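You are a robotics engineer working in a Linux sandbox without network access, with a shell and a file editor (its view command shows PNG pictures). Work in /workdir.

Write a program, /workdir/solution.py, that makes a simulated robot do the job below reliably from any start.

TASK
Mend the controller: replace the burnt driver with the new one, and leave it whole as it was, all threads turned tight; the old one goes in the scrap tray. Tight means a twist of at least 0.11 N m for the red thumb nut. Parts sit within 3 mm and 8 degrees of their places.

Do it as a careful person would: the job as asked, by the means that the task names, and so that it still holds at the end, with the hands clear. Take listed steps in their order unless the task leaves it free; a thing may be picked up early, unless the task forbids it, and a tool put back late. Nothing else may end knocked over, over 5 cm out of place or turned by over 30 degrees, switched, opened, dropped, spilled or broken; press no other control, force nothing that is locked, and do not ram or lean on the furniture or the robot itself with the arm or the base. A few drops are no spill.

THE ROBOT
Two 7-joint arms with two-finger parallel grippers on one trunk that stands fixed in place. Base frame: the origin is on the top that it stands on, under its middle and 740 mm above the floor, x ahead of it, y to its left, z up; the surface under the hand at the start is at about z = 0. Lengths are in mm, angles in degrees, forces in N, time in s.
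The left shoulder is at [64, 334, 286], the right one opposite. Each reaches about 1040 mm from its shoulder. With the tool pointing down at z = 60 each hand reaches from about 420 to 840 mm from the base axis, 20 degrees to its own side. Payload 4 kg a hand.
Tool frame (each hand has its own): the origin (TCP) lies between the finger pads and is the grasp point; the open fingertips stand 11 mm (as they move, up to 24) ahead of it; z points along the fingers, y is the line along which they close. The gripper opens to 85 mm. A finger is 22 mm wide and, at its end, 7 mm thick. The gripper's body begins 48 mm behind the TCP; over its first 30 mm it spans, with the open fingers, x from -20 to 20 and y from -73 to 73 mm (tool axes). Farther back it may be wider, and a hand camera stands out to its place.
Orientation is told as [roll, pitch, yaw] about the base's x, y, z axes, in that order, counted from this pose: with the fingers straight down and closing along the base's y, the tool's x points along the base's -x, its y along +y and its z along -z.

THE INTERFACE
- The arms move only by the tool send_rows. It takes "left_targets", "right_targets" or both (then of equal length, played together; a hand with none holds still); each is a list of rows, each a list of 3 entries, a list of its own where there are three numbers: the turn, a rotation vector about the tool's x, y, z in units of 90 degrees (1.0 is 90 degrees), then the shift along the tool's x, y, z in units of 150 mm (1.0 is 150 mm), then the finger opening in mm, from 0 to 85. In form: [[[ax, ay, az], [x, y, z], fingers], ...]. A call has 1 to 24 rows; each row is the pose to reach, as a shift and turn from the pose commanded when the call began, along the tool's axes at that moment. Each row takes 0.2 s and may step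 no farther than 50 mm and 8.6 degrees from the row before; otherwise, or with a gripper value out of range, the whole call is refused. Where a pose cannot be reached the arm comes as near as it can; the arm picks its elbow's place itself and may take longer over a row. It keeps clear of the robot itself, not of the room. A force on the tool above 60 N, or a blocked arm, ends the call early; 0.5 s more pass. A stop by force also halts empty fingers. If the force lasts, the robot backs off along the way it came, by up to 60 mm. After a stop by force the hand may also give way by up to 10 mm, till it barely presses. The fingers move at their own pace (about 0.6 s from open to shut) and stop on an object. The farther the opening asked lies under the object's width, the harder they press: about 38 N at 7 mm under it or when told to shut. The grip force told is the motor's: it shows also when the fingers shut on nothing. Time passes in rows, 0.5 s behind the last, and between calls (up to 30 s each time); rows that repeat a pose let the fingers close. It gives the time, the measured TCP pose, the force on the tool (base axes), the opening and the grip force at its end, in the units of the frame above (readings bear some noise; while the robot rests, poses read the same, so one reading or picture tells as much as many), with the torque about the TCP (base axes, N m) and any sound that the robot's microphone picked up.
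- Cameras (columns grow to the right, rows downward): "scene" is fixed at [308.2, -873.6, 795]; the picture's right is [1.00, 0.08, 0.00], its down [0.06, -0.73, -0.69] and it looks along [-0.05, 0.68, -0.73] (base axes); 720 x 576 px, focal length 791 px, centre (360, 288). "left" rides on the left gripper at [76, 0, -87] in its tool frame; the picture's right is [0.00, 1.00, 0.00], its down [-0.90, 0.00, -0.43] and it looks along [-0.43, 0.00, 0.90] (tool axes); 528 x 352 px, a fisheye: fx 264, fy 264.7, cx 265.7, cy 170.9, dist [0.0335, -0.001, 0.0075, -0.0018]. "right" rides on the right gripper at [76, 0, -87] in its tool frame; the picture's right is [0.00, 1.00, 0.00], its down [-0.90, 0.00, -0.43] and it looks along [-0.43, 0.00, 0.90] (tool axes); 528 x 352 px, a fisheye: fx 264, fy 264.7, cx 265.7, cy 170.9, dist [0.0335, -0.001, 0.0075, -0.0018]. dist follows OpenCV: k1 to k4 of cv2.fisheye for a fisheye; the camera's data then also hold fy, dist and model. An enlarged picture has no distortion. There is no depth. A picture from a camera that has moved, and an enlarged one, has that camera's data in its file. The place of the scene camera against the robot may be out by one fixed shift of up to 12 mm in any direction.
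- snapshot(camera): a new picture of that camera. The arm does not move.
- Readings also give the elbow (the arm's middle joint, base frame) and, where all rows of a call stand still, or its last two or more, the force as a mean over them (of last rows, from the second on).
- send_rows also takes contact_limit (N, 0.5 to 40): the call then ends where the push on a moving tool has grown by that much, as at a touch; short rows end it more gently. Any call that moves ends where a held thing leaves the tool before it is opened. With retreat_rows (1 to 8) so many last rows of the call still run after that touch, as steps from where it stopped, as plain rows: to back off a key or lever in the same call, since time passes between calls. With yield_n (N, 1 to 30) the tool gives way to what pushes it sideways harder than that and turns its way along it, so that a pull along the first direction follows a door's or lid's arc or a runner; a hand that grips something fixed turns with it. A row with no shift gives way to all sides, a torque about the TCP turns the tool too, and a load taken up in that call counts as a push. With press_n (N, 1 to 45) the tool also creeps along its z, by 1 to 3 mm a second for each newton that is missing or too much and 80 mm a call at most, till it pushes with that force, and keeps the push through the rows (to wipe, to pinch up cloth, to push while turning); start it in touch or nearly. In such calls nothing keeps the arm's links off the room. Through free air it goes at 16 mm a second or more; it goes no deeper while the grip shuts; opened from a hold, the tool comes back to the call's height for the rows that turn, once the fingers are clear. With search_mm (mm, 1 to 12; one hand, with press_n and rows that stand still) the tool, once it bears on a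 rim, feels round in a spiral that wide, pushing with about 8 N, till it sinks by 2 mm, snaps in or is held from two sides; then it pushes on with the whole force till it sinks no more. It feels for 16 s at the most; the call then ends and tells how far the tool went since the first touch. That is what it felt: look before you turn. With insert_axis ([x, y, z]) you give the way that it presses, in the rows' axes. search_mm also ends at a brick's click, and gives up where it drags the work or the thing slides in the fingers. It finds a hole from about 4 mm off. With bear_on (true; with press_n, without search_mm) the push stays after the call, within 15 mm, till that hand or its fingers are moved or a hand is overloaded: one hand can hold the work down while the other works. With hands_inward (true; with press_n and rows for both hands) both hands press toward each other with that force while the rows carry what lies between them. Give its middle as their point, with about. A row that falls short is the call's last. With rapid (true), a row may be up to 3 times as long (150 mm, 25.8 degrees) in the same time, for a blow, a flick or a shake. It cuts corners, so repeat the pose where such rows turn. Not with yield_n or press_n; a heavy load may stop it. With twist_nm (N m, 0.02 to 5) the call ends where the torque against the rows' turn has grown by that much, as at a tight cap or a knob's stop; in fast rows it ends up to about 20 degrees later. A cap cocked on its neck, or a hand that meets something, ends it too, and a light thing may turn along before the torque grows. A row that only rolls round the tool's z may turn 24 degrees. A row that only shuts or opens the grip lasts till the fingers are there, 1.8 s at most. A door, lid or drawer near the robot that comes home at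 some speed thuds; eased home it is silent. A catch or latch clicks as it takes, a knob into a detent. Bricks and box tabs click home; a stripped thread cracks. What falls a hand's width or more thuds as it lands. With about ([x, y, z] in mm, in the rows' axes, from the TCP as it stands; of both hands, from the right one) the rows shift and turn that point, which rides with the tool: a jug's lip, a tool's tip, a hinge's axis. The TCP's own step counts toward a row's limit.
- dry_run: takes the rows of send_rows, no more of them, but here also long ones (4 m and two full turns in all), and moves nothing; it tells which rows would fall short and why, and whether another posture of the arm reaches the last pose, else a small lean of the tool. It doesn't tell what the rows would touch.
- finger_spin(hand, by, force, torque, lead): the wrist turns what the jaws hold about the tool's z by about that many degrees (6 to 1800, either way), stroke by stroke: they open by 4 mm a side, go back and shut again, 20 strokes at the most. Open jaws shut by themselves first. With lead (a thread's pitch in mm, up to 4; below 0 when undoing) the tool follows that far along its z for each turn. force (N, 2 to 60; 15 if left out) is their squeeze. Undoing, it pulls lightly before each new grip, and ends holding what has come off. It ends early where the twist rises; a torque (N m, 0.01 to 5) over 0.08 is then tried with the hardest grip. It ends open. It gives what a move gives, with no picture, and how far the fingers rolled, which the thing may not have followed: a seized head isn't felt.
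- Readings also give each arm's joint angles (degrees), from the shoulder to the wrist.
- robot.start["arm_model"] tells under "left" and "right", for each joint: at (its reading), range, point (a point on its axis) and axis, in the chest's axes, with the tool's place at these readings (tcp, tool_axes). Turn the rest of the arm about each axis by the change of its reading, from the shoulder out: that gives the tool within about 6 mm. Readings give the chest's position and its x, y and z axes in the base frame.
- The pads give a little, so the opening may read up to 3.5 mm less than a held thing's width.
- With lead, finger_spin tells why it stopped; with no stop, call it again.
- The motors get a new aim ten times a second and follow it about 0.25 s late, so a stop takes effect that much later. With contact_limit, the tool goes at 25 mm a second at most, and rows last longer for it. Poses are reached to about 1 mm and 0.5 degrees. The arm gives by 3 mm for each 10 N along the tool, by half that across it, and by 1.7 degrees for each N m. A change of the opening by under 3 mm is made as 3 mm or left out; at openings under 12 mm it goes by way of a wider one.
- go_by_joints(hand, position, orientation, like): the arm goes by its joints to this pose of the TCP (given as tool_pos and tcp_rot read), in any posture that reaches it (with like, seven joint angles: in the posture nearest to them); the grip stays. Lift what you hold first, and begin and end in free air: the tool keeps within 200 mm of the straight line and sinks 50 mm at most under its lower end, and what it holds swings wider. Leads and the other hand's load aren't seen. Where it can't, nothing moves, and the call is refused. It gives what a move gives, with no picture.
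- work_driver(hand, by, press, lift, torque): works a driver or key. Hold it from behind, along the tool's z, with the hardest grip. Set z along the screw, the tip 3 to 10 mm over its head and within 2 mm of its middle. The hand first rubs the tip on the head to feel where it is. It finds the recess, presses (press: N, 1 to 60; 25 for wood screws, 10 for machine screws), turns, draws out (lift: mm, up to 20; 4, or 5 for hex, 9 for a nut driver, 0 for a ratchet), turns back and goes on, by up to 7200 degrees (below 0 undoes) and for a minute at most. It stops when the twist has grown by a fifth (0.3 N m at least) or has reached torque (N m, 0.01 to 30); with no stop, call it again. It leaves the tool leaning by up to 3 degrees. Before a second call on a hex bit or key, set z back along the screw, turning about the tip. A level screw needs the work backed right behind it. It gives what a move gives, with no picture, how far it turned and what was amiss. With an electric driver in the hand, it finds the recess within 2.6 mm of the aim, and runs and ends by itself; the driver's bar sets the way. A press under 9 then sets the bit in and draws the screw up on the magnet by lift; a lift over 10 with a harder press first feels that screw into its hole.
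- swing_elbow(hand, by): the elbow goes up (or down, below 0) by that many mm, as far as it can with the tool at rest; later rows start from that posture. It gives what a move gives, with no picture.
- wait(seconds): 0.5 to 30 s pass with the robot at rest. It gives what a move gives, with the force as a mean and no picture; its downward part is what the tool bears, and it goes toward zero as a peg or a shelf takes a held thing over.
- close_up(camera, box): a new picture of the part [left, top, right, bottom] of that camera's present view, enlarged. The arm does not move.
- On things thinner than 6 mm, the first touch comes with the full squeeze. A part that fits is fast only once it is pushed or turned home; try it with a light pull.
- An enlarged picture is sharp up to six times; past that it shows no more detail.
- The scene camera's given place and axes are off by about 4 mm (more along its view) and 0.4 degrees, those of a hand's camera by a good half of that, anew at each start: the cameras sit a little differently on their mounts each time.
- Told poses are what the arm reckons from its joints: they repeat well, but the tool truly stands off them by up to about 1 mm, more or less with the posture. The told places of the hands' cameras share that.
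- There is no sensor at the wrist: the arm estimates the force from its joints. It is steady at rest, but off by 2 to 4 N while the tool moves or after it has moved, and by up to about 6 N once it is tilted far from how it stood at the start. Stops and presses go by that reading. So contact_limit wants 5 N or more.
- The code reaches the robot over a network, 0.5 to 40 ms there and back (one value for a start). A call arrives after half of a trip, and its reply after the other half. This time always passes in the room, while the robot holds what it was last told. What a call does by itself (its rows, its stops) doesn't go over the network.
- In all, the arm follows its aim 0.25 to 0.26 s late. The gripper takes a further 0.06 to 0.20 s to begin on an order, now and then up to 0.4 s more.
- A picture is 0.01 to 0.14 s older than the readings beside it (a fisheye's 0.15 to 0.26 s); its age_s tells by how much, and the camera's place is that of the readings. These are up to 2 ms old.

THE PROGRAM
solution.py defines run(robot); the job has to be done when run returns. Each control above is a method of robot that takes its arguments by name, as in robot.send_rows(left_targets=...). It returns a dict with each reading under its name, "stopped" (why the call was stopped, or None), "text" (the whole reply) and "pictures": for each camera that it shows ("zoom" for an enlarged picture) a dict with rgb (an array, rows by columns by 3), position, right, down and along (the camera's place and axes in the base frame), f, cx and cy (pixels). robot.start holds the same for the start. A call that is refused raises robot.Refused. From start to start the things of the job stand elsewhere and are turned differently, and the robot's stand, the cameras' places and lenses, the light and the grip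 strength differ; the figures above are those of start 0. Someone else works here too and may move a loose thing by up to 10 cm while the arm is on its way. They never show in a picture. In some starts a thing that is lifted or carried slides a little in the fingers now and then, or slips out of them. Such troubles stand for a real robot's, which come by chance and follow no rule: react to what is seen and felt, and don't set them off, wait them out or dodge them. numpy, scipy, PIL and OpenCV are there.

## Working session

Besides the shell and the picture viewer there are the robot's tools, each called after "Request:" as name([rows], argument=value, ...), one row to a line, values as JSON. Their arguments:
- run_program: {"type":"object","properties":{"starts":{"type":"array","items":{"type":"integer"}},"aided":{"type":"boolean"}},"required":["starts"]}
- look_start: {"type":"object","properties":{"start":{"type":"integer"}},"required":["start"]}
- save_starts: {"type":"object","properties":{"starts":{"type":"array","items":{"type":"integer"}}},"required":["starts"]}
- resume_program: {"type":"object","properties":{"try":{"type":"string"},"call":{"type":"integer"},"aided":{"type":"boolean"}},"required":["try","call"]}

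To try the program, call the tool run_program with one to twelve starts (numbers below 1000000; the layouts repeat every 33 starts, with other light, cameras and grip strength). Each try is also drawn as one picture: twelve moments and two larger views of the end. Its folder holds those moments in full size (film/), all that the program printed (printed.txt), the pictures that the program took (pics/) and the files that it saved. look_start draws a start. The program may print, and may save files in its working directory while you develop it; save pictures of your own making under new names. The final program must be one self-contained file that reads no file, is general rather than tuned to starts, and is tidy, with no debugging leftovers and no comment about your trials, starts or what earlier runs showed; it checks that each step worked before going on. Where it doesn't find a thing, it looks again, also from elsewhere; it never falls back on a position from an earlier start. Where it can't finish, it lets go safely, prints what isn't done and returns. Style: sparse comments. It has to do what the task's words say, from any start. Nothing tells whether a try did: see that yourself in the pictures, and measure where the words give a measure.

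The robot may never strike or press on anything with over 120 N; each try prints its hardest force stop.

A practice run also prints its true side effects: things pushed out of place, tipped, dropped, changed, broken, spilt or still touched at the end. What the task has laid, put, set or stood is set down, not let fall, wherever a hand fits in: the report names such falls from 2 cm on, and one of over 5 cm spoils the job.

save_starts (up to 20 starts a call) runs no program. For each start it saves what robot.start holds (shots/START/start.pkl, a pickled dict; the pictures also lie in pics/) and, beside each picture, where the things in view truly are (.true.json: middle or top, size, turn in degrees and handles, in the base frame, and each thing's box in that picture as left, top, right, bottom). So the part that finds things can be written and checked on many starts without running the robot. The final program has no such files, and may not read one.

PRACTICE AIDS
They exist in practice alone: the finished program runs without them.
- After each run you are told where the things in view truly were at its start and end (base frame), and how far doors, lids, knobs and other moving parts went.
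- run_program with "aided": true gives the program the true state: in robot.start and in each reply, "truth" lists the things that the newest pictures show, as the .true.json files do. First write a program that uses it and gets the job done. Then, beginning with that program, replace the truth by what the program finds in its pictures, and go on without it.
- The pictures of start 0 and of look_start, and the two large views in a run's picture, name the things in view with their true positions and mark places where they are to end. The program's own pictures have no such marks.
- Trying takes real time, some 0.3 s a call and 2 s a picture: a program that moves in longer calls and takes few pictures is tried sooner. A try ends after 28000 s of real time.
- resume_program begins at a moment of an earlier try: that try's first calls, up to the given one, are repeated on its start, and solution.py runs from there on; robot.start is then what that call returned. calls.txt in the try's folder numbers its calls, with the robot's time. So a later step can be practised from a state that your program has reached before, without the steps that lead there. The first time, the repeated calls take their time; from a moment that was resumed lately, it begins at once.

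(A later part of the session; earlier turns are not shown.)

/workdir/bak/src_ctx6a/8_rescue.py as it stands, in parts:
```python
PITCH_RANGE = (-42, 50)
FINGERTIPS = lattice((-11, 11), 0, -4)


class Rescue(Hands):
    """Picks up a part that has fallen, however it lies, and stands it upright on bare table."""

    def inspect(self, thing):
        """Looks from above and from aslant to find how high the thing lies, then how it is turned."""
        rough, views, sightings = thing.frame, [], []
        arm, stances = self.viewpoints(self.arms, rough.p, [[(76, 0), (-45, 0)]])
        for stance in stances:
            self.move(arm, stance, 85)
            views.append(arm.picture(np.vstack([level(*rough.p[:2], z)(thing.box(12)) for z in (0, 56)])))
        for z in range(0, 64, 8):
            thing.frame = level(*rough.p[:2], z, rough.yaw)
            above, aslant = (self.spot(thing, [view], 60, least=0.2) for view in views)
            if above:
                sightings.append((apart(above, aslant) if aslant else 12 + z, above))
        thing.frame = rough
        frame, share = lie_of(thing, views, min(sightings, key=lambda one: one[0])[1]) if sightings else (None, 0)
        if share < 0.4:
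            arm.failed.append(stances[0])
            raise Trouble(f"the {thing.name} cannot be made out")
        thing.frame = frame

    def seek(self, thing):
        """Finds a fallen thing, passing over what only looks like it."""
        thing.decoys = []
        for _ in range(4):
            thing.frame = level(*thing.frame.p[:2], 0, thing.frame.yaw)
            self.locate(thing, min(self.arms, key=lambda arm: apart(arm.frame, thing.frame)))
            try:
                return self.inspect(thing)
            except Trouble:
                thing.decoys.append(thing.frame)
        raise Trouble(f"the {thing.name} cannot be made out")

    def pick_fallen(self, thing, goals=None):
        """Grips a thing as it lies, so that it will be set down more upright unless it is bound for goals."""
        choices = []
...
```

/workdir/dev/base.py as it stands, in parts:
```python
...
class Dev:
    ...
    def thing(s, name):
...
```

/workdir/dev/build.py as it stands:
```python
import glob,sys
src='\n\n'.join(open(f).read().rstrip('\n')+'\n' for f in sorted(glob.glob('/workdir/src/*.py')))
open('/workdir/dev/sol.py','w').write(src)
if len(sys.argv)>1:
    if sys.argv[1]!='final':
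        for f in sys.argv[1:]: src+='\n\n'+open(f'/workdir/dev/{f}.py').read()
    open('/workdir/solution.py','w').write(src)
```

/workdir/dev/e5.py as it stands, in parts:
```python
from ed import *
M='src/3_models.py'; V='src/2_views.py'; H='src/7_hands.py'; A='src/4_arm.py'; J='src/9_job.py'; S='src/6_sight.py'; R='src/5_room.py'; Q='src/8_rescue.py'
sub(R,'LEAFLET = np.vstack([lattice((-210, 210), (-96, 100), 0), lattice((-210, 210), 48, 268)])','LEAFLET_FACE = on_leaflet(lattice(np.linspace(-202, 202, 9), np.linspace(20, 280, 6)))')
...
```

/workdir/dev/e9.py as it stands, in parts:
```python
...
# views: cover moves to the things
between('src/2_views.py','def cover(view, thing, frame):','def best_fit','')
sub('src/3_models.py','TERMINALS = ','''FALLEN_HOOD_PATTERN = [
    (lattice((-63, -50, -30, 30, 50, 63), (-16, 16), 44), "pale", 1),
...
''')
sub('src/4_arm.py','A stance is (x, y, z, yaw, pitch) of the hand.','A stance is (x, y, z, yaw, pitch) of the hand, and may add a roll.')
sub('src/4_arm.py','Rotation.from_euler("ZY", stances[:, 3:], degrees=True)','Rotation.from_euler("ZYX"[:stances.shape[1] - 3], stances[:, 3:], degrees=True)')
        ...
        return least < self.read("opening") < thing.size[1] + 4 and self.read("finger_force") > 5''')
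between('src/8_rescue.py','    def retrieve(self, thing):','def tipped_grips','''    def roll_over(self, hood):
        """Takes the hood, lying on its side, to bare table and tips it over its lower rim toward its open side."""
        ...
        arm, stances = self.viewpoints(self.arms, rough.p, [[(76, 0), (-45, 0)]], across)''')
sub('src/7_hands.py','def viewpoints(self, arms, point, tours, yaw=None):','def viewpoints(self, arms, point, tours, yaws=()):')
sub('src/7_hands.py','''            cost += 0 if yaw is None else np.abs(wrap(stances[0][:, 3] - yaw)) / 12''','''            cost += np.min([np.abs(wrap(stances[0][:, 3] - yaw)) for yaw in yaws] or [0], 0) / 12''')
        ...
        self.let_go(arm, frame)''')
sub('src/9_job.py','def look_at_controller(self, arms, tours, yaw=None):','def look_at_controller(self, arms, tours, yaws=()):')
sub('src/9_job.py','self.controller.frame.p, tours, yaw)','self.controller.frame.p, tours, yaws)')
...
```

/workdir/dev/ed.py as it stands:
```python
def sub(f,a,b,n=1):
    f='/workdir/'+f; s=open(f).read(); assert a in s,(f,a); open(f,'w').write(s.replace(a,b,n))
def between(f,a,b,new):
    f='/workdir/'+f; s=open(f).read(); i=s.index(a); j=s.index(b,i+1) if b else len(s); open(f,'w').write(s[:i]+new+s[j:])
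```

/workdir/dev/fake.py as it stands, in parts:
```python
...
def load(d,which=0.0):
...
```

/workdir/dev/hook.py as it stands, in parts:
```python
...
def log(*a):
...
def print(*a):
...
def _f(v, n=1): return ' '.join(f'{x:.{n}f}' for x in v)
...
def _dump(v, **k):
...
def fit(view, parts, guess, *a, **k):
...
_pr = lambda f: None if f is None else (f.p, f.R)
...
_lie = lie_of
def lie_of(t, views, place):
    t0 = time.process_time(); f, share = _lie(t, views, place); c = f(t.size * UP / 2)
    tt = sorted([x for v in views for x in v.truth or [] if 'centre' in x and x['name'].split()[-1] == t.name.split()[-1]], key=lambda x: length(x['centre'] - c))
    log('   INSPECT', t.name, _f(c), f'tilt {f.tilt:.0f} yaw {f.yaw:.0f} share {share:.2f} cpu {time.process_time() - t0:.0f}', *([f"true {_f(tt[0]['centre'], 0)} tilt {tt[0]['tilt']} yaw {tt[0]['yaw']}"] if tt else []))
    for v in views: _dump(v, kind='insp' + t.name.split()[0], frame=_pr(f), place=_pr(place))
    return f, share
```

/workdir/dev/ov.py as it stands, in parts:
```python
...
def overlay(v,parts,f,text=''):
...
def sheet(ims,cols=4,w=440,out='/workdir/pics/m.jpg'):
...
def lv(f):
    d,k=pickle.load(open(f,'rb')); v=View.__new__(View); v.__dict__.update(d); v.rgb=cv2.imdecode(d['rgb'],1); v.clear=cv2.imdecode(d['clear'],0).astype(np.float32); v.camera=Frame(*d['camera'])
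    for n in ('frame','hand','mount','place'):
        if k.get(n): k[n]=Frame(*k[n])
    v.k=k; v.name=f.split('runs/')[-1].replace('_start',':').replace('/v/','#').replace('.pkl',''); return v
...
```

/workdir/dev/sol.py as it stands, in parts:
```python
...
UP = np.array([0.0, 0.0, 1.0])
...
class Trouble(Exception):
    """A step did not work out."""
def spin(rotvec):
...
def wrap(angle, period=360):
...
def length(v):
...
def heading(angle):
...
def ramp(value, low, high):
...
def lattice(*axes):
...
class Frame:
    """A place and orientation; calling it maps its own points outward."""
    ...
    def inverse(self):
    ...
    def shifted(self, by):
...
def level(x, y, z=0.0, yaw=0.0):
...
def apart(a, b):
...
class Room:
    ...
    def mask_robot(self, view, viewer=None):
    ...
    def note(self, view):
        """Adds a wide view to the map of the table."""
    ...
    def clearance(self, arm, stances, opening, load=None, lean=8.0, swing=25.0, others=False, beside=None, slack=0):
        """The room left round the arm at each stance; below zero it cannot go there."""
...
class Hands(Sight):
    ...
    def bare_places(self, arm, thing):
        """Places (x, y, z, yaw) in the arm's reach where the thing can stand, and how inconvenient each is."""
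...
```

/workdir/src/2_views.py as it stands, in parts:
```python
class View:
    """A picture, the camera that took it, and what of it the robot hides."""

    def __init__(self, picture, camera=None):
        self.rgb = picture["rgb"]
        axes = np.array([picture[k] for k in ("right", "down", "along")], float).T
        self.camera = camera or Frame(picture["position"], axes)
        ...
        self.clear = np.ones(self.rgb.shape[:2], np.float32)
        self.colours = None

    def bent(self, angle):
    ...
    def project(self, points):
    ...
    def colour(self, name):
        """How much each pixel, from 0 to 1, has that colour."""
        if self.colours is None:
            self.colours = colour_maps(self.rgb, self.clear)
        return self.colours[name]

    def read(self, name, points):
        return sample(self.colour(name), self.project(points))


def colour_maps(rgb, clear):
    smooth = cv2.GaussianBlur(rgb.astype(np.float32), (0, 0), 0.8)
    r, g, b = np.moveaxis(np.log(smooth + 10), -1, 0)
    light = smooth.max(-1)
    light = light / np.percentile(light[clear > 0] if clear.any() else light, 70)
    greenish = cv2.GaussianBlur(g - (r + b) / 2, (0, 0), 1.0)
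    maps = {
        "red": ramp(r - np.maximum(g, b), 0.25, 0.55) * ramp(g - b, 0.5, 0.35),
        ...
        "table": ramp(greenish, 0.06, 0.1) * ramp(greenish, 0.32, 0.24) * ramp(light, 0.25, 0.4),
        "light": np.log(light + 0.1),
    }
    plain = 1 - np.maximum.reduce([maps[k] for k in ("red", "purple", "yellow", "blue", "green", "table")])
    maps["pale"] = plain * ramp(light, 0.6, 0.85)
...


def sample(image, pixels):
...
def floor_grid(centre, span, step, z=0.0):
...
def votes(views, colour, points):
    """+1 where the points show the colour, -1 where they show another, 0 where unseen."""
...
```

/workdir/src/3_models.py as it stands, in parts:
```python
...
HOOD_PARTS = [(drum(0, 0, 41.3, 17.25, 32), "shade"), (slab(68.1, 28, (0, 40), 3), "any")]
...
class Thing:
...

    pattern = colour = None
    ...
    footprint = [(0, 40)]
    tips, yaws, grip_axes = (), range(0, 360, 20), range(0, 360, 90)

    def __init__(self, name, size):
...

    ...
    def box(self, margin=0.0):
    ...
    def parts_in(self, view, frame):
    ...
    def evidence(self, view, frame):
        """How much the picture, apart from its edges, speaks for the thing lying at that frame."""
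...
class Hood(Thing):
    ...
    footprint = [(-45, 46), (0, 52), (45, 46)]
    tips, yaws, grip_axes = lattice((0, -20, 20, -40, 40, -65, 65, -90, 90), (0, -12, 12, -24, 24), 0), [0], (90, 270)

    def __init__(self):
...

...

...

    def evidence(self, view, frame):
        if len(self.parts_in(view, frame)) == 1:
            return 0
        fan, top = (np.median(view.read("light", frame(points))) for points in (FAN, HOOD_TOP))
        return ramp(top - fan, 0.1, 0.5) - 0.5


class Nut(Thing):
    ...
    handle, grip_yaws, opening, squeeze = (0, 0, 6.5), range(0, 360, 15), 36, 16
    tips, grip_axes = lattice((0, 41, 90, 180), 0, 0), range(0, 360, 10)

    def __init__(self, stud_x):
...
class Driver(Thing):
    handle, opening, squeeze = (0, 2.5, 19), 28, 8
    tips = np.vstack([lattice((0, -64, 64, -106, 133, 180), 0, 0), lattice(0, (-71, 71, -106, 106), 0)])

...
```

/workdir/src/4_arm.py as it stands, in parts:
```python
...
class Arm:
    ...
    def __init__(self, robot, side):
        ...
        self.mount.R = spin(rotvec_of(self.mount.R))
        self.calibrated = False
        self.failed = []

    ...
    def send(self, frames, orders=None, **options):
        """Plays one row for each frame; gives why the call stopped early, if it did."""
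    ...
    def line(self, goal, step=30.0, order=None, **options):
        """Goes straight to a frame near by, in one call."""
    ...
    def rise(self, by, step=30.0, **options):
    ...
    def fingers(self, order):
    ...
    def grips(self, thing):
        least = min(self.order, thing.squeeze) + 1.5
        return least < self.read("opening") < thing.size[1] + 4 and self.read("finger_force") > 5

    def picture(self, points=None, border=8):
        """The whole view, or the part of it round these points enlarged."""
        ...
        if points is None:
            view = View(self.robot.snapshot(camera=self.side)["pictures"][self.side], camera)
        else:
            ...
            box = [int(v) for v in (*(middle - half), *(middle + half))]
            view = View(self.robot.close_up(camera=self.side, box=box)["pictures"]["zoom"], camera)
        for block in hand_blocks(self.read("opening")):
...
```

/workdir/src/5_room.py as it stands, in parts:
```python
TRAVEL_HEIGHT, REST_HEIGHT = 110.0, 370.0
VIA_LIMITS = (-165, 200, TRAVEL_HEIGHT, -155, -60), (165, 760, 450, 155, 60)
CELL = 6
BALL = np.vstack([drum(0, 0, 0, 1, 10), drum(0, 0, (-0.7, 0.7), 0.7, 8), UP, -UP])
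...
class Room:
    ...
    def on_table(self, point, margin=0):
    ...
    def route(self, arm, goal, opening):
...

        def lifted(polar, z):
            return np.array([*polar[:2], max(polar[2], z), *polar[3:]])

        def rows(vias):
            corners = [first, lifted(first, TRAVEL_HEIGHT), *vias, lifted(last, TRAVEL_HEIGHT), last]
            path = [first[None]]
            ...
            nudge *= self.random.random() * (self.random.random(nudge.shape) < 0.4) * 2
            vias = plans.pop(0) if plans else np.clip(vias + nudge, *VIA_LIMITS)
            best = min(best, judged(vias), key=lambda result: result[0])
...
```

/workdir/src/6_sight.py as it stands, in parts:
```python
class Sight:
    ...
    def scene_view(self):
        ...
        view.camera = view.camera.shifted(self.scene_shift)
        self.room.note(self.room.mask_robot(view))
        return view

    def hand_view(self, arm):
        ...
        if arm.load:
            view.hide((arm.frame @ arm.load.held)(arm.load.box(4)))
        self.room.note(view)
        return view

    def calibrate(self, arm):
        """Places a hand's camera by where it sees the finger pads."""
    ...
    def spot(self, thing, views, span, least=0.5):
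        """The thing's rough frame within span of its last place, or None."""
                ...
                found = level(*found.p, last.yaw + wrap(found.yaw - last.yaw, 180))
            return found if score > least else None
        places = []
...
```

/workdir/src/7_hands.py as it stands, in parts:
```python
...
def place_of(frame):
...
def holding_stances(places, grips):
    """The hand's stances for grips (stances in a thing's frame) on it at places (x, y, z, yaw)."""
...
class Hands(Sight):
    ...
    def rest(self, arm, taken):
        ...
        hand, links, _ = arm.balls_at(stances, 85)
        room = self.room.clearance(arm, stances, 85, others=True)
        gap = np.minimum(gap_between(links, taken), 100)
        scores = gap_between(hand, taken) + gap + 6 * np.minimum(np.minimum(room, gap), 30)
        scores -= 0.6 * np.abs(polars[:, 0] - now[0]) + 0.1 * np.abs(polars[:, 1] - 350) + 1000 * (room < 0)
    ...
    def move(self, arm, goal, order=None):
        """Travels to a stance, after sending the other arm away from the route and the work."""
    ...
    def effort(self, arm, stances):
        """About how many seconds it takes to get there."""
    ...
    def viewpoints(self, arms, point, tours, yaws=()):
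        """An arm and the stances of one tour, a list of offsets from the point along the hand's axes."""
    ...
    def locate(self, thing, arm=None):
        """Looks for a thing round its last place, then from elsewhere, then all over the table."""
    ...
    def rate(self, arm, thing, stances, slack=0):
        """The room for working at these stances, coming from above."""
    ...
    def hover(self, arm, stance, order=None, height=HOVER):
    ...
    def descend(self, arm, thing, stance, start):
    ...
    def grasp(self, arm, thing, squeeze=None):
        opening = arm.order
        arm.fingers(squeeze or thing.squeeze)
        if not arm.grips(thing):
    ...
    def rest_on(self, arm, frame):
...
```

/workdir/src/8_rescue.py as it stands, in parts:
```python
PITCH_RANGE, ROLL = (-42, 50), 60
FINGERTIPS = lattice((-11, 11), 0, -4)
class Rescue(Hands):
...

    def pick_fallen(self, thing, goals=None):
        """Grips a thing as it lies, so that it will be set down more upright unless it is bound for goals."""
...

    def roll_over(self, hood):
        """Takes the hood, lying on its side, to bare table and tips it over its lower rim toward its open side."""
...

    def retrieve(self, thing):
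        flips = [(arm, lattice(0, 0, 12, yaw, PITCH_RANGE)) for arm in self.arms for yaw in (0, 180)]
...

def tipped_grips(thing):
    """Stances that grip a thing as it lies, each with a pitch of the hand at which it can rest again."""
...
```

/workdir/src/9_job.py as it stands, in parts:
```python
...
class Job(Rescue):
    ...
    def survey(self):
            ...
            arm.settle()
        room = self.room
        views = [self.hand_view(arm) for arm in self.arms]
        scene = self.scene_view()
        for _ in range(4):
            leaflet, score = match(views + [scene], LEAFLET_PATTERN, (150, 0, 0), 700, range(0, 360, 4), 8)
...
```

View /workdir/pics/m.jpg

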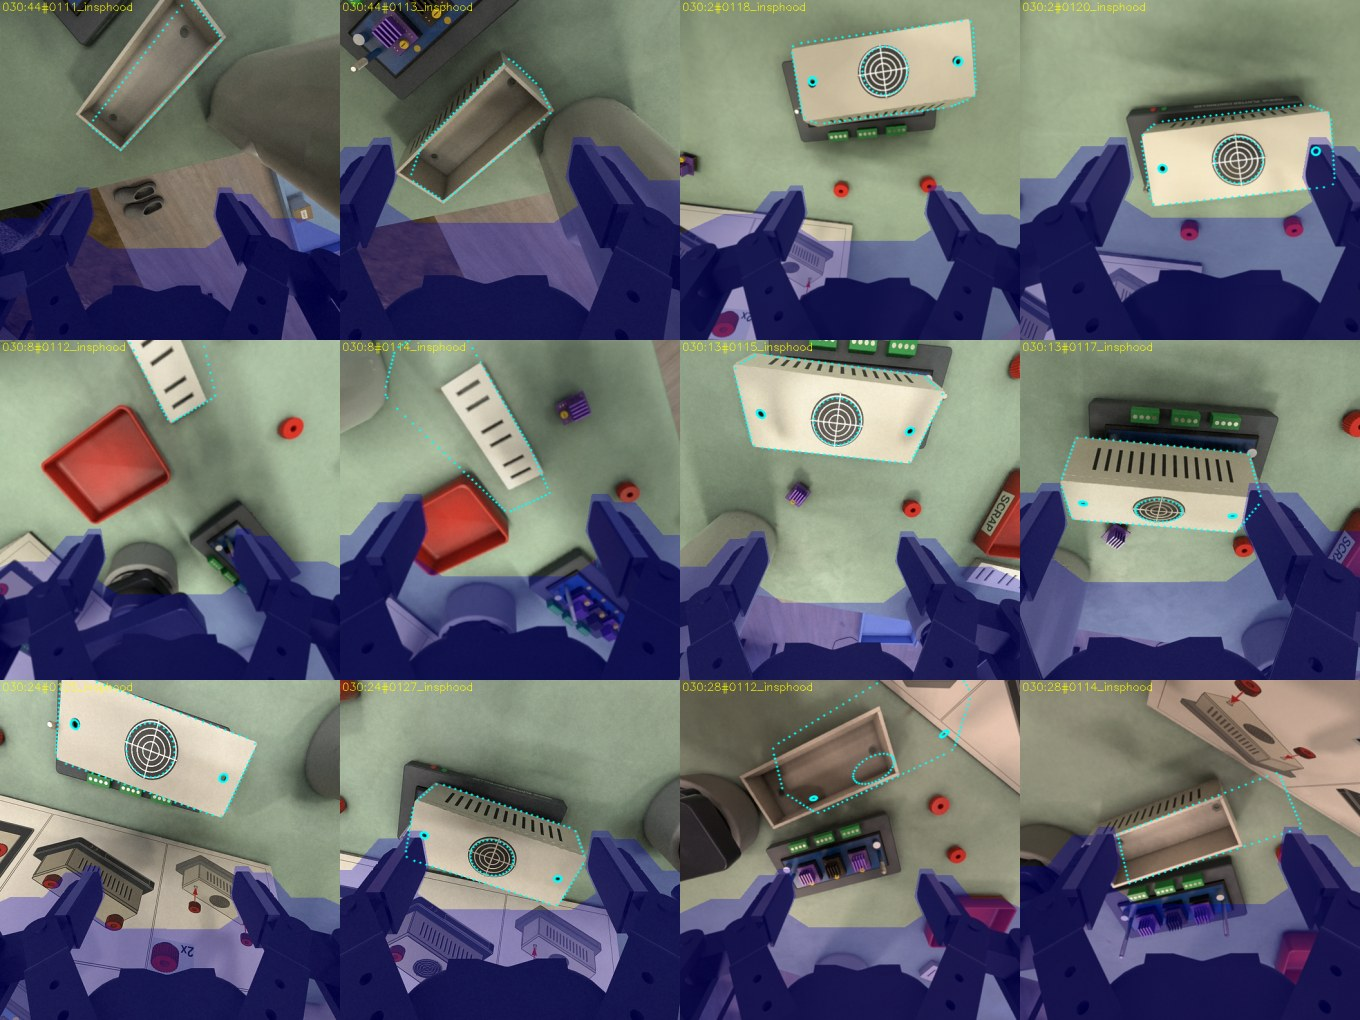

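```bash
cd /workdir/dev && cat > t28.py <<'E'
from ov import *
ims=[]
fs=[sorted(glob.glob(f'/workdir/runs/030_start{s}/v/*insp*'))[k] for s,k in ((44,0),(44,1),(28,0),(28,1),(2,0))]+[sorted(glob.glob('/workdir/runs/030_start28/v/010*wide*'))[0]]
for f in fs:
    v=lv(f); L=np.exp(v.colour('light'))-.1
    plain=1-np.maximum.reduce([v.colour(k) for k in ("red", "purple", "yellow", "blue", "green", "table")])
    ims+=[(np.dstack([plain*ramp(L,.6,.85),plain*ramp(L,.4,.55),plain*.6])*v.clear[...,None]*255).astype(np.uint8)]
sheet(ims,3,330)
E
python3 t28.py; cat > t29.py <<'E'
from fake import *
for d in (open('A.txt').read()+open('B.txt').read()).split()[::2]:
    j=load(d); h=j.hood; h.frame=level(900,900); h.held=Frame((0,0,0)); out=[]
    for ex in ([(0,60)],[(0,50)],[(45,0)],[(-42,0)],[(50,0),(-42,0)]):
        n=0
        for arm in j.arms:
            pl,c=j.bare_places(arm,h); pl=pl[::2]
            r=np.min([j.room.clearance(arm,np.column_stack([pl+(0,0,35,0),np.tile(e,(len(pl),1))]),70,lean=2.5,beside=h) for e in ex],0); n+=(r>4).sum()
        out.append(n)
    print(d,out)
E
python3 t29.py
```

```text
027_start0 [np.int64(430), np.int64(599), np.int64(485), np.int64(807), np.int64(161)]
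021_start2 [np.int64(438), np.int64(694), np.int64(726), np.int64(985), np.int64(298)]
021_start4 [np.int64(376), np.int64(548), np.int64(297), np.int64(816), np.int64(53)]
021_start7 [np.int64(157), np.int64(183), np.int64(42), np.int64(146), np.int64(4)]
023_start9 [np.int64(298), np.int64(482), np.int64(444), np.int64(697), np.int64(154)]
023_start11 [np.int64(251), np.int64(490), np.int64(384), np.int64(797), np.int64(132)]
027_start13 [np.int64(815), np.int64(1055), np.int64(418), np.int64(1290), np.int64(71)]
027_start15 [np.int64(375), np.int64(653), np.int64(439), np.int64(977), np.int64(146)]
027_start17 [np.int64(237), np.int64(439), np.int64(514), np.int64(694), np.int64(225)]
023_start19 [np.int64(666), np.int64(852), np.int64(245), np.int64(1020), np.int64(51)]
027_start22 [np.int64(323), np.int64(505), np.int64(353), np.int64(640), np.int64(141)]
024_start24 [np.int64(570), np.int64(789), np.int64(641), np.int64(1064), np.int64(230)]
024_start26 [np.int64(578), np.int64(681), np.int64(169), np.int64(703), np.int64(26)]
024_start28 [np.int64(501), np.int64(717), np.int64(571), np.int64(917), np.int64(172)]
024_start30 [np.int64(437), np.int64(581), np.int64(357), np.int64(683), np.int64(92)]
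027_start32 [np.int64(844), np.int64(1188), np.int64(525), np.int64(1502), np.int64(133)]
```

View /workdir/pics/m.jpg

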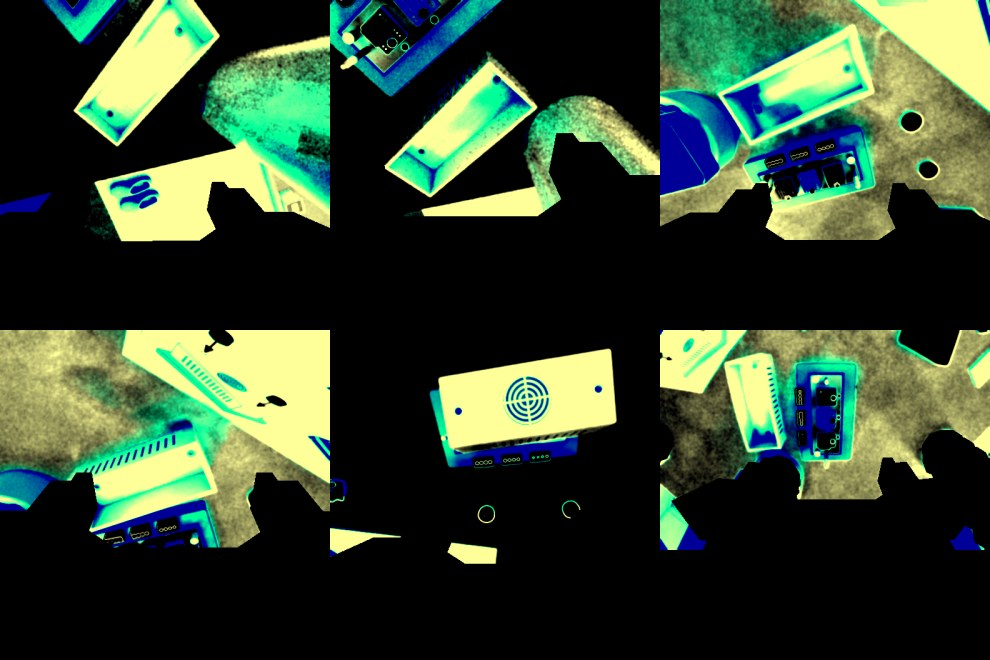

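```bash
cd /workdir/dev && ls ../shots | wc -l && cat > t30.py <<'E'
from ov import *
rows=[]
for d in sorted(glob.glob('/workdir/shots/*'),key=lambda d:int(d.split('/')[-1])):
    s=pickle.load(open(d+'/start.pkl','rb'))
    for cam in ('scene','left','right'):
        rgb=s['pictures'][cam]['rgb']; sm=cv2.GaussianBlur(rgb.astype(np.float32),(0,0),1.5); r,g,b=np.moveaxis(np.log(sm+10),-1,0); G=g-(r+b)/2; ok=sm.max(-1)>70
        h,e=np.histogram(G[ok],np.arange(.045,.3,.005)); h=np.convolve(h,[1,2,3,2,1],'same'); k=h.argmax(); m=ok&(abs(G-e[k])<.02)
        rows.append((int(d.split('/')[-1]),cam,e[k],m.mean(),np.median((r-b)[m]),np.median(sm.max(-1)[m])))
for cam in ('scene','left','right'):
    a=np.array([r[2:] for r in rows if r[1]==cam and r[3]>.05]); print(cam,len(a),'G',np.percentile(a[:,0],(0,5,50,95,100)),'r-b',np.percentile(a[:,2],(0,5,50,95,100)),'L',np.percentile(a[:,3],(0,50,100)))
print([(r[0],r[1][0],round(r[2],3),round(r[3],2),round(r[4],2)) for r in sorted(rows,key=lambda r:r[2]) if r[3]>.05][:14])
E
python3 t30.py | sed 's/np.float..//g'
```

```text
31
scene 31 G [0.09 0.09 0.12 0.14 0.14] r-b [-0.11 -0.05  0.06  0.14  0.14] L [112.2  154.6  205.95]
left 30 G [0.04 0.06 0.11 0.14 0.15] r-b [-0.1  -0.05  0.06  0.37  0.6 ] L [ 81.09 165.28 208.27]
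right 31 G [0.05 0.08 0.11 0.14 0.15] r-b [-0.03 -0.02  0.06  0.29  0.68] L [ 82.15 167.98 204.93]
[(0, 'l', (0.045), (0.45), (-0.0)), (2, 'r', (0.05), (0.54), (0.22)), (26, 'l', (0.06), (0.05), (0.6)), (28, 'l', (0.07), (0.28), (0.15)), (10, 'r', (0.075), (0.14), (0.68)), (7, 'l', (0.08), (0.07), (0.54)), (12, 's', (0.095), (0.33), (-0.04)), (12, 'l', (0.095), (0.19), (-0.06)), (12, 'r', (0.095), (0.48), (0.01)), (17, 's', (0.095), (0.26), (-0.04)), (17, 'r', (0.095), (0.39), (0.02)), (23, 'l', (0.095), (0.21), (0.08)), (24, 's', (0.095), (0.33), (0.07)), (4, 'r', (0.1), (0.3), (0.09))]
```

```bash
cd /workdir && cat > dev/e10.py <<'E'
from ed import *
sub('src/2_views.py','def __init__(self, picture, camera=None):','def __init__(self, picture, camera=None, cast=0.0):')
sub('src/2_views.py','        self.colours = None\n','        self.cast, self.colours = cast, None\n')
sub('src/2_views.py','colour_maps(self.rgb, self.clear)','colour_maps(self.rgb, self.clear, self.cast)')
sub('src/2_views.py','''        return sample(self.colour(name), self.project(points))
''','''        return sample(self.colour(name), self.project(points))

    def balance(self, points):
        """Learns the camera's green cast from points that mostly show the table."""
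        values = self.read("greenish", points)[sample(self.clear, self.project(points)) > 0.99]
        casts = values + self.cast - TABLE_GREEN
        casts = casts[np.abs(casts) < 0.075]
        if len(casts) > max(100, 0.2 * len(values)):
            self.cast, self.colours = float(np.median(casts)), None
''')
sub('src/2_views.py','def colour_maps(rgb, clear):','def colour_maps(rgb, clear, cast):')
sub('src/2_views.py','np.moveaxis(np.log(smooth + 10), -1, 0)','np.moveaxis(np.log(smooth + 10) - np.float32((0, cast, 0)), -1, 0)')
sub('src/2_views.py','''        "light": np.log(light + 0.1),
''','''        "light": np.log(light + 0.1),
        "greenish": greenish,
''')
sub('src/2_views.py','class View:','TABLE_GREEN = 0.12\n\n\nclass View:')
sub('src/4_arm.py','["pictures"][self.side], camera)','["pictures"][self.side], camera, self.cast)')
sub('src/4_arm.py','["pictures"]["zoom"], camera)','["pictures"]["zoom"], camera, self.cast)')
sub('src/4_arm.py','        self.calibrated = False\n','        self.calibrated, self.cast = False, 0.0\n')
sub('src/6_sight.py','''        self.room.note(self.room.mask_robot(view))
''','''        self.room.mask_robot(view).balance(floor_grid((200, 0), 300, 10))
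        self.room.note(view)
''')
sub('src/6_sight.py','''(arm.load.box(4)))
''','''(arm.load.box(4)))
        if self.room.table.any():
            view.balance(self.room.cells[self.room.table][::3])
            arm.cast = view.cast
''')
sub('src/9_job.py','''        room = self.room
        views = [self.hand_view(arm) for arm in self.arms]
        scene = self.scene_view()
''','''        room, scene = self.room, self.scene_view()
        views = [self.hand_view(arm) for arm in self.arms]
''')
sub('dev/ov.py',"v=View.__new__(View); ","v=View.__new__(View); v.cast=0.0; ")
E
cd dev && python3 e10.py && python3 build.py && cat > t30.py <<'E'
from ov import *
for d in sorted(glob.glob('/workdir/runs/029_*')+glob.glob('/workdir/runs/030_*')+glob.glob('/workdir/runs/027_*')):
    s=lv(sorted(glob.glob(d+'/v/*scene*'))[0]); s.balance(floor_grid((200,0),300,10)); cells=floor_grid((150,0),900,6); T=votes([s],'table',cells)>.3
    out=[]
    for f in sorted(glob.glob(d+'/v/*wide*'))[:4]:
        v=lv(f); v.balance(cells[T][::3]); out.append(v.cast)
    print(d.split('/')[-1][4:],'%.0f'%(s.cast*1000),T.sum(),' '.join('%.0f'%(c*1000) for c in out),end=' | ')
E
python3 t30.py
```

```text
start0 18 9751 22 24 30 30 | start1 8 9156 11 5 13 14 | start13 15 11122 18 17 12 | start15 1 10713 -16 -17 -13 -15 | start16 -1 13033 -18 -13 -13 -17 | start17 -19 7876 -15 -23 -10 -13 | start18 1 11607 -12 -15 -9 -10 | start22 13 6559 -5 4 3 -1 | start25 -1 10160 10 2 2 -2 | start31 14 10305 -4 -15 -6 -16 | start32 -12 8677 -7 -8 -7 -15 | start5 13 10628 9 3 3 1 | start1 8 9153 11 4 13 12 | start13 15 11138 18 17 12 12 | start35 24 8850 5 15 5 4 | start36 15 7499 -15 -8 -4 -6 | start37 15 15968 6 16 19 15 | start40 -1 5388 3 3 3 1 | start41 -1 14237 -5 12 15 9 | start42 12 8896 3 -9 -2 -7 | start43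 19 11948 13 11 11 13 | start44 22 8672 6 34 18 20 | start45 8 14795 -8 1 3 2 | start47 7 9844 9 -5 -10 -12 | start13 15 11143 18 17 12 12 | start2 22 11841 24 25 21 23 | start24 -16 12378 -8 -6 -5 -6 | start28 -6 7920 -46 -10 -44 -41 | start44 22 8672 6 34 18 18 | start8 6 10018 0 11 14 15 | 
```

```bash
cd /workdir && cat > dev/e11.py <<'E'
from ed import *
between('src/4_arm.py','        least = min(self.order','    def picture','''        return self.read("opening") < length(thing.size[1:]) + 1 and self.read("finger_force") > 5

''')
sub('src/3_models.py','''    tips, yaws, grip_axes = lattice((0, -20, 20, -40, 40, -65, 65, -90, 90), (0, -12, 12, -24, 24), 0), [0], (90, 270)
''','''    tips, yaws, grip_axes = lattice((0, -90, 90, 180), 0, 0), (0, -6, 6), (90, 270)
    leans = lattice((0, -25, 25, -55, 55), (0, -18, 18), 0)
''')
sub('src/3_models.py','''    tips, grip_axes = lattice((0, 41, 90, 180), 0, 0), range(0, 360, 10)
''','''    tips = leans = lattice((0, 41, 90, 180), 0, 0)
    grip_axes = range(0, 360, 10)
''')
sub('src/3_models.py','''    tips = np.vstack([lattice((0, -64''','''    tips = leans = np.vstack([lattice((0, -64''')
sub('src/3_models.py','''    tips, yaws, grip_axes = (), range(0, 360, 20), range(0, 360, 90)
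''','''    # How it may lie after a fall: on the table, and on top of something.
    tips = leans = ()
    yaws, grip_axes = range(0, 360, 20), range(0, 360, 90)
''')
sub('src/6_sight.py','return found if score > least else None','return found if score > least and self.room.on_table(found.p, -30) else None')
sub('src/5_room.py','''        def lifted(polar, z):
''','''        height = max(TRAVEL_HEIGHT, 85 - arm.load.held.p[2] if arm.load else 0)
        limits = (-165, 200, height, -155, -60), (165, 760, 450, 155, 60)

        def lifted(polar, z=height):
''')
sub('src/5_room.py','''others=True)

        height =''','''others=True)
        height =''')
sub('src/5_room.py','lifted(first, TRAVEL_HEIGHT)','lifted(first)',2)
sub('src/5_room.py','lifted(last, TRAVEL_HEIGHT)','lifted(last)',2)
sub('src/5_room.py','*VIA_LIMITS','*limits')
sub('src/5_room.py','VIA_LIMITS = (-165, 200, TRAVEL_HEIGHT, -155, -60), (165, 760, 450, 155, 60)\n','')
between('src/8_rescue.py','PITCH_RANGE, ROLL','    def pick_fallen','''PITCH_RANGE = (-42, 50)
FINGERTIPS = lattice((-11, 11), 0, -4)
# Half the hood's width as it lies, the point to grip, the squeeze, and the roll that tips it over.
HOOD_ON_SIDE, HOOD_ON_BACK = (20, (0, 0, 43), 34, 57), (28, (0, -27, 32), 0, 72)


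class Rescue(Hands):
    """Picks up a part that has fallen, however it lies, and stands it upright on bare table."""

    def inspect(self, thing):
        """Looks from above and from aslant to find how high the thing lies, then how it is turned."""
        rough, views, sightings = thing.frame, [], []
        across = (rough.yaw - 90, rough.yaw + 90) if thing is self.hood else ()
        arm, stances = self.viewpoints(self.arms, rough.p, [[(55 if across else 76, 0), (-45, 0)]], across)
        for stance in stances:
            self.move(arm, stance, 85)
            view = arm.picture(np.vstack([level(*rough.p[:2], z, rough.yaw)(thing.box(12)) for z in (0, 56)]))
            views.append(self.room.mask_robot(view, arm))
        for z in range(0, 64, 8):
            thing.frame = level(*rough.p[:2], z, rough.yaw)
            above, aslant = (self.spot(thing, [view], 60, least=0.2) for view in views)
            if above:
                sightings.append((apart(above, aslant) if aslant else 12 + z, above))
        frame = sightings and lie_of(thing, views, min(sightings, key=lambda one: one[0])[1])
        thing.frame = frame or rough
        if not frame:
            arm.failed.append(stances[0])
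            raise Trouble(f"the {thing.name} cannot be made out")

    def seek(self, thing):
        """Finds a fallen thing, passing over what only looks like it."""
        last, thing.decoys = level(*thing.frame.p[:2], 0, thing.frame.yaw), []
        for _ in range(4):
            thing.frame = last
            self.locate(thing, min(self.arms, key=lambda arm: apart(arm.frame, last)))
            try:
                return self.inspect(thing)
            except Trouble:
                thing.decoys.append(thing.frame)
        thing.frame = last
        raise Trouble(f"the {thing.name} cannot be made out")

''')
between('src/8_rescue.py','    def roll_over','    def retrieve','''    def choose_roll(self, hood, half, point, roll):
        """An arm, the frame of the lying hood with y the way that it will tip, the grip and a place for that."""
        middle, choices = hood.frame(20 * UP), []
        yaws = hood.frame.yaw + np.array([0, 180])
        yaws = yaws[heading(yaws + 90) @ hood.frame.R[:, 2] < 0.5]
        for arm, yaw, side in itertools.product(self.arms, yaws, (1, -1)):
            lying, grip = level(*middle - (48 - half) * UP, yaw), (*point, 90 - 90 * side, 0)
            stance = holding_stances(place_of(lying), grip)
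            places, cost = self.bare_places(arm, hood)
            places = holding_stances(places, (0, half - 48, 0, 0, 0))[:, :4]
            rolled = holding_stances(places, (*tipping(half, roll)(point), *grip[3:]))
            rolled = np.column_stack([rolled, np.full(len(places), -side * roll)])
            room = np.minimum(self.rate(arm, hood, holding_stances(places, grip)), self.rate(arm, hood, stance, 15))
            room = np.minimum(room, self.room.clearance(arm, rolled, 56, lean=2.5, beside=hood))
            scores = np.minimum(room, 20) - cost / 3 - self.effort(arm, stance) / 3 - 100 * (room <= 0)
            choices.append((scores.max(), arm, lying, stance[0], level(*places[scores.argmax()])))
        score, *choice = max(choices, key=lambda choice: choice[0])
        if score < -70:
            raise Trouble("there is no room to turn the hood over")
        return choice

    def roll_over(self, hood):
        """Takes the hood to bare table and tips it over an edge: from its back to its side, or from that upright."""
        half, point, squeeze, roll = HOOD_ON_BACK if hood.frame.tilt > 135 else HOOD_ON_SIDE
        arm, lying, stance, place = self.choose_roll(hood, half, point, roll)
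        self.hover(arm, stance, squeeze + 32)
        self.descend(arm, hood, stance, 26)
        self.grasp(arm, hood, squeeze)
        hood.held = arm.frame.inverse() @ lying
        self.rest_on(arm, place)
        start = arm.frame.shifted(2 * UP)
        for angles in np.split(np.linspace(0, roll, 15), 3):
            arm.send([place @ tipping(half, angle) @ place.inverse() @ start for angle in angles])
        arm.fingers(56)
        hood.frame, hood.held, arm.load = place @ level(0, 48), None, None
        arm.line(arm.frame.shifted(34 * place.R[:, 1]), 4)
        arm.rise(70)
        arm.line(Frame(arm.frame.p, start.R))

''')
between('src/8_rescue.py','def lie_of','def tipped_grips','''def tipping(half, angle):
    return level(0, half) @ Frame((0, 0, 0), spin((-angle, 0, 0))) @ level(0, -half)


def lie_of(thing, views, place):
    """Tries every way that a thing can lie at a place; gives the best frame, or None if none fits."""
    lies = [(tip, 0) for tip in thing.tips] + [(tip, 6) for tip in thing.leans if place.p[2] > 0 or thing.pattern]
    results = []
    for (tip, lean), yaw in itertools.product(lies, thing.yaws):
        R = spin((place.yaw + yaw) * UP) @ Rotation.from_euler("xyz", tip, degrees=True).as_matrix()
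        frame = Frame(place(thing.middle) - R @ thing.middle, R)
        lowest = frame(thing.corners)[:, 2].min()
        frame = frame if lean and lowest > 0 else frame.shifted(-lowest * UP)
        for view in views * 2 if thing.pattern else ():
            frame, _ = fit(view, thing.parts_in(view, frame), frame, (5, 5, lean, lean, lean, 5), (10, 6))
        first, share = fit(views[0], thing.parts_in(views[0], frame), frame, (4, 4, 0.05, lean, lean, 10))
        second, more = fit(views[1], thing.parts_in(views[1], first), first, (0.5, 0.5, 3, lean, lean, 2))
        score = share + more + thing.evidence(views[0], first) + thing.evidence(views[1], second) - lean / 40
        results.append((score, share, second if lean else first))
    score, share, frame = max(results, key=lambda result: result[0])
    return frame if score > 1.3 and share > 0.4 else None


''')
sub('src/7_hands.py','arm.fingers(squeeze or thing.squeeze)','arm.fingers(thing.squeeze if squeeze is None else squeeze)')
between('dev/hook.py','def lie_of(t, views, place):',None,'''def lie_of(t, views, place):
    t0 = time.process_time(); r = _lie(t, views, place); f = r or place; c = f(t.size * UP / 2)
    tt = sorted([x for v in views for x in v.truth or [] if 'centre' in x and x['name'].split()[-1] == t.name.split()[-1]], key=lambda x: length(x['centre'] - c))
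    log('   INSPECT', t.name, _f(c), f'tilt {f.tilt:.0f} yaw {f.yaw:.0f}' if r else 'NONE', *([f"true {_f(tt[0]['centre'], 0)} tilt {tt[0]['tilt']} yaw {tt[0]['yaw']:.0f}"] if tt else []))
    for v in views: _dump(v, kind='insp' + t.name.split()[0], frame=_pr(f), place=_pr(place))
    return r
''')
E
cd dev && python3 e11.py && python3 build.py && cat > t27.py <<'E'
from ov import *
h=Hood(); h.astray=True
for d in sys.argv[1:]:
    fs=sorted(glob.glob(f'/workdir/runs/{d}/v/*insphood*'))[:16]
    for a,b in zip(fs[::2],fs[1::2]):
        vs=[lv(a),lv(b)]
        for v in vs: v.cast=v.cast or (-.044 if '28' in d else 0)
        t=time.time(); f=lie_of(h,vs,vs[0].k['place']); tt=[x for v in vs for x in v.truth if x['name']=='fan hood'][0]
        print(vs[0].name[4:-9],'None' if f is None else f'{f(20*UP).round()} t{f.tilt:.0f}',tt['centre'],tt['tilt'],'%.0fs'%(time.time()-t),flush=True)
E
export OMP_NUM_THREADS=1; (python3 t27.py 030_start44 030_start8 > /tmp/a.txt &); python3 t27.py 030_start28 030_start24; cat /tmp/a.txt
```

```text
28#0112 None [143.0, 14.0, 20.0] 180 7s
28#0145 [142.  14.  20.] t180 [143.0, 14.0, 20.0] 180 6s
28#0155 [142.  14.  20.] t180 [143.0, 14.0, 20.0] 180 7s
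28#0163 [143.  14.  20.] t180 [143.0, 14.0, 20.0] 180 6s
28#0172 [144.  13.  20.] t180 [143.0, 14.0, 20.0] 180 6s
28#0184 None [143.0, 14.0, 20.0] 180 7s
24#0125 [181. -99.  48.] t5 [179.0, -100.0, 47.0] 5 7s
24#0144 [  42. -144.   20.] t0 [41.0, -144.0, 20.0] 0 7s
24#0163 [  40. -144.   20.] t0 [41.0, -144.0, 20.0] 0 6s
24#0182 [  40. -144.   20.] t0 [40.0, -144.0, 20.0] 0 7s
24#0205 None [180.0, -86.0, 51.0] 12 7s
24#0211 [180. -87.  52.] t13 [180.0, -86.0, 51.0] 12 7s
24#0229 [  85. -174.   20.] t0 [84.0, -173.0, 20.0] 0 7s
24#0246 [  83. -174.   20.] t0 [82.0, -173.0, 20.0] 0 7s
44#0111 [  16. -223.    9.] t88 [19.0, -216.0, 20.0] 180 7s
44#0119 [   4. -216.   32.] t126 [19.0, -216.0, 20.0] 180 6s
44#0134 None [19.0, -216.0, 20.0] 180 6s
44#0146 [  20. -216.   20.] t180 [19.0, -216.0, 20.0] 180 6s
44#0161 [   4. -212.   28.] t90 [19.0, -216.0, 20.0] 180 6s
44#0174 None [19.0, -216.0, 20.0] 180 7s
44#0189 None [19.0, -216.0, 20.0] 180 6s
44#0195 None [19.0, -216.0, 20.0] 180 7s
8#0112 [155. 237. -15.] t88 [664.0, 240.0, -720.0] 180 6s
8#0118 None [664.0, 240.0, -720.0] 180 7s
8#0130 None [664.0, 240.0, -720.0] 180 7s
8#0196 None [664.0, 240.0, -720.0] 180 6s
8#0210 None [664.0, 240.0, -720.0] 180 7s
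8#0229 None [664.0, 240.0, -720.0] 180 6s
```

```bash
cd /workdir/dev && python3 - <<'E'
from ed import *
sub('src/8_rescue.py','''        results.append((score, share, second if lean else first))
''','''        frame = second if lean else first
        results.append((score + min(frame(thing.corners)[:, 2].min(), 0) / 8, share, frame))
''')
sub('src/3_models.py','''        if len(self.parts_in(view, frame)) == 1:
            return 0
''','''        if len(self.parts_in(view, frame)) == 1:
            return -min(abs(wrap(frame.tilt, 90)), 0.3)
''')
E
python3 build.py; export OMP_NUM_THREADS=1; (python3 t27.py 030_start44 > /tmp/a.txt &); cat > t31.py <<'E'
from ov import *
h=Hood(); h.astray=True; ims=[]
for d,ns in (('030_start44',(111,113)),('030_start44',(161,163)),('030_start28',(112,114))):
    for n in ns:
        v=lv(f'/workdir/runs/{d}/v/{n:04d}_insphood.pkl'); p=v.k['place']; print(p.p,p.yaw); ims.append(overlay(v,HOOD_PARTS[1:],p,v.name))
sheet(ims,3,330)
E
python3 t31.py; sleep 55; cat /tmp/a.txt
```

```text
[  25.92 -224.39   24.  ] -13.502644459932718
[  25.92 -224.39   24.  ] -13.502644459932718
[ -14.78 -195.93   48.  ] 152.72750998304448
[ -14.78 -195.93   48.  ] 152.72750998304448
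[188.84  13.5    8.  ] 8.144175031147304
[188.84  13.5    8.  ] 8.144175031147304
44#0111 [  20. -217.   20.] t180 [19.0, -216.0, 20.0] 180 6s
44#0119 [  20. -214.   28.] t90 [19.0, -216.0, 20.0] 180 6s
44#0134 None [19.0, -216.0, 20.0] 180 6s
44#0146 [  20. -216.   20.] t180 [19.0, -216.0, 20.0] 180 6s
44#0161 [   4. -212.   28.] t90 [19.0, -216.0, 20.0] 180 6s
44#0174 None [19.0, -216.0, 20.0] 180 7s
44#0189 None [19.0, -216.0, 20.0] 180 6s
44#0195 None [19.0, -216.0, 20.0] 180 7s
```

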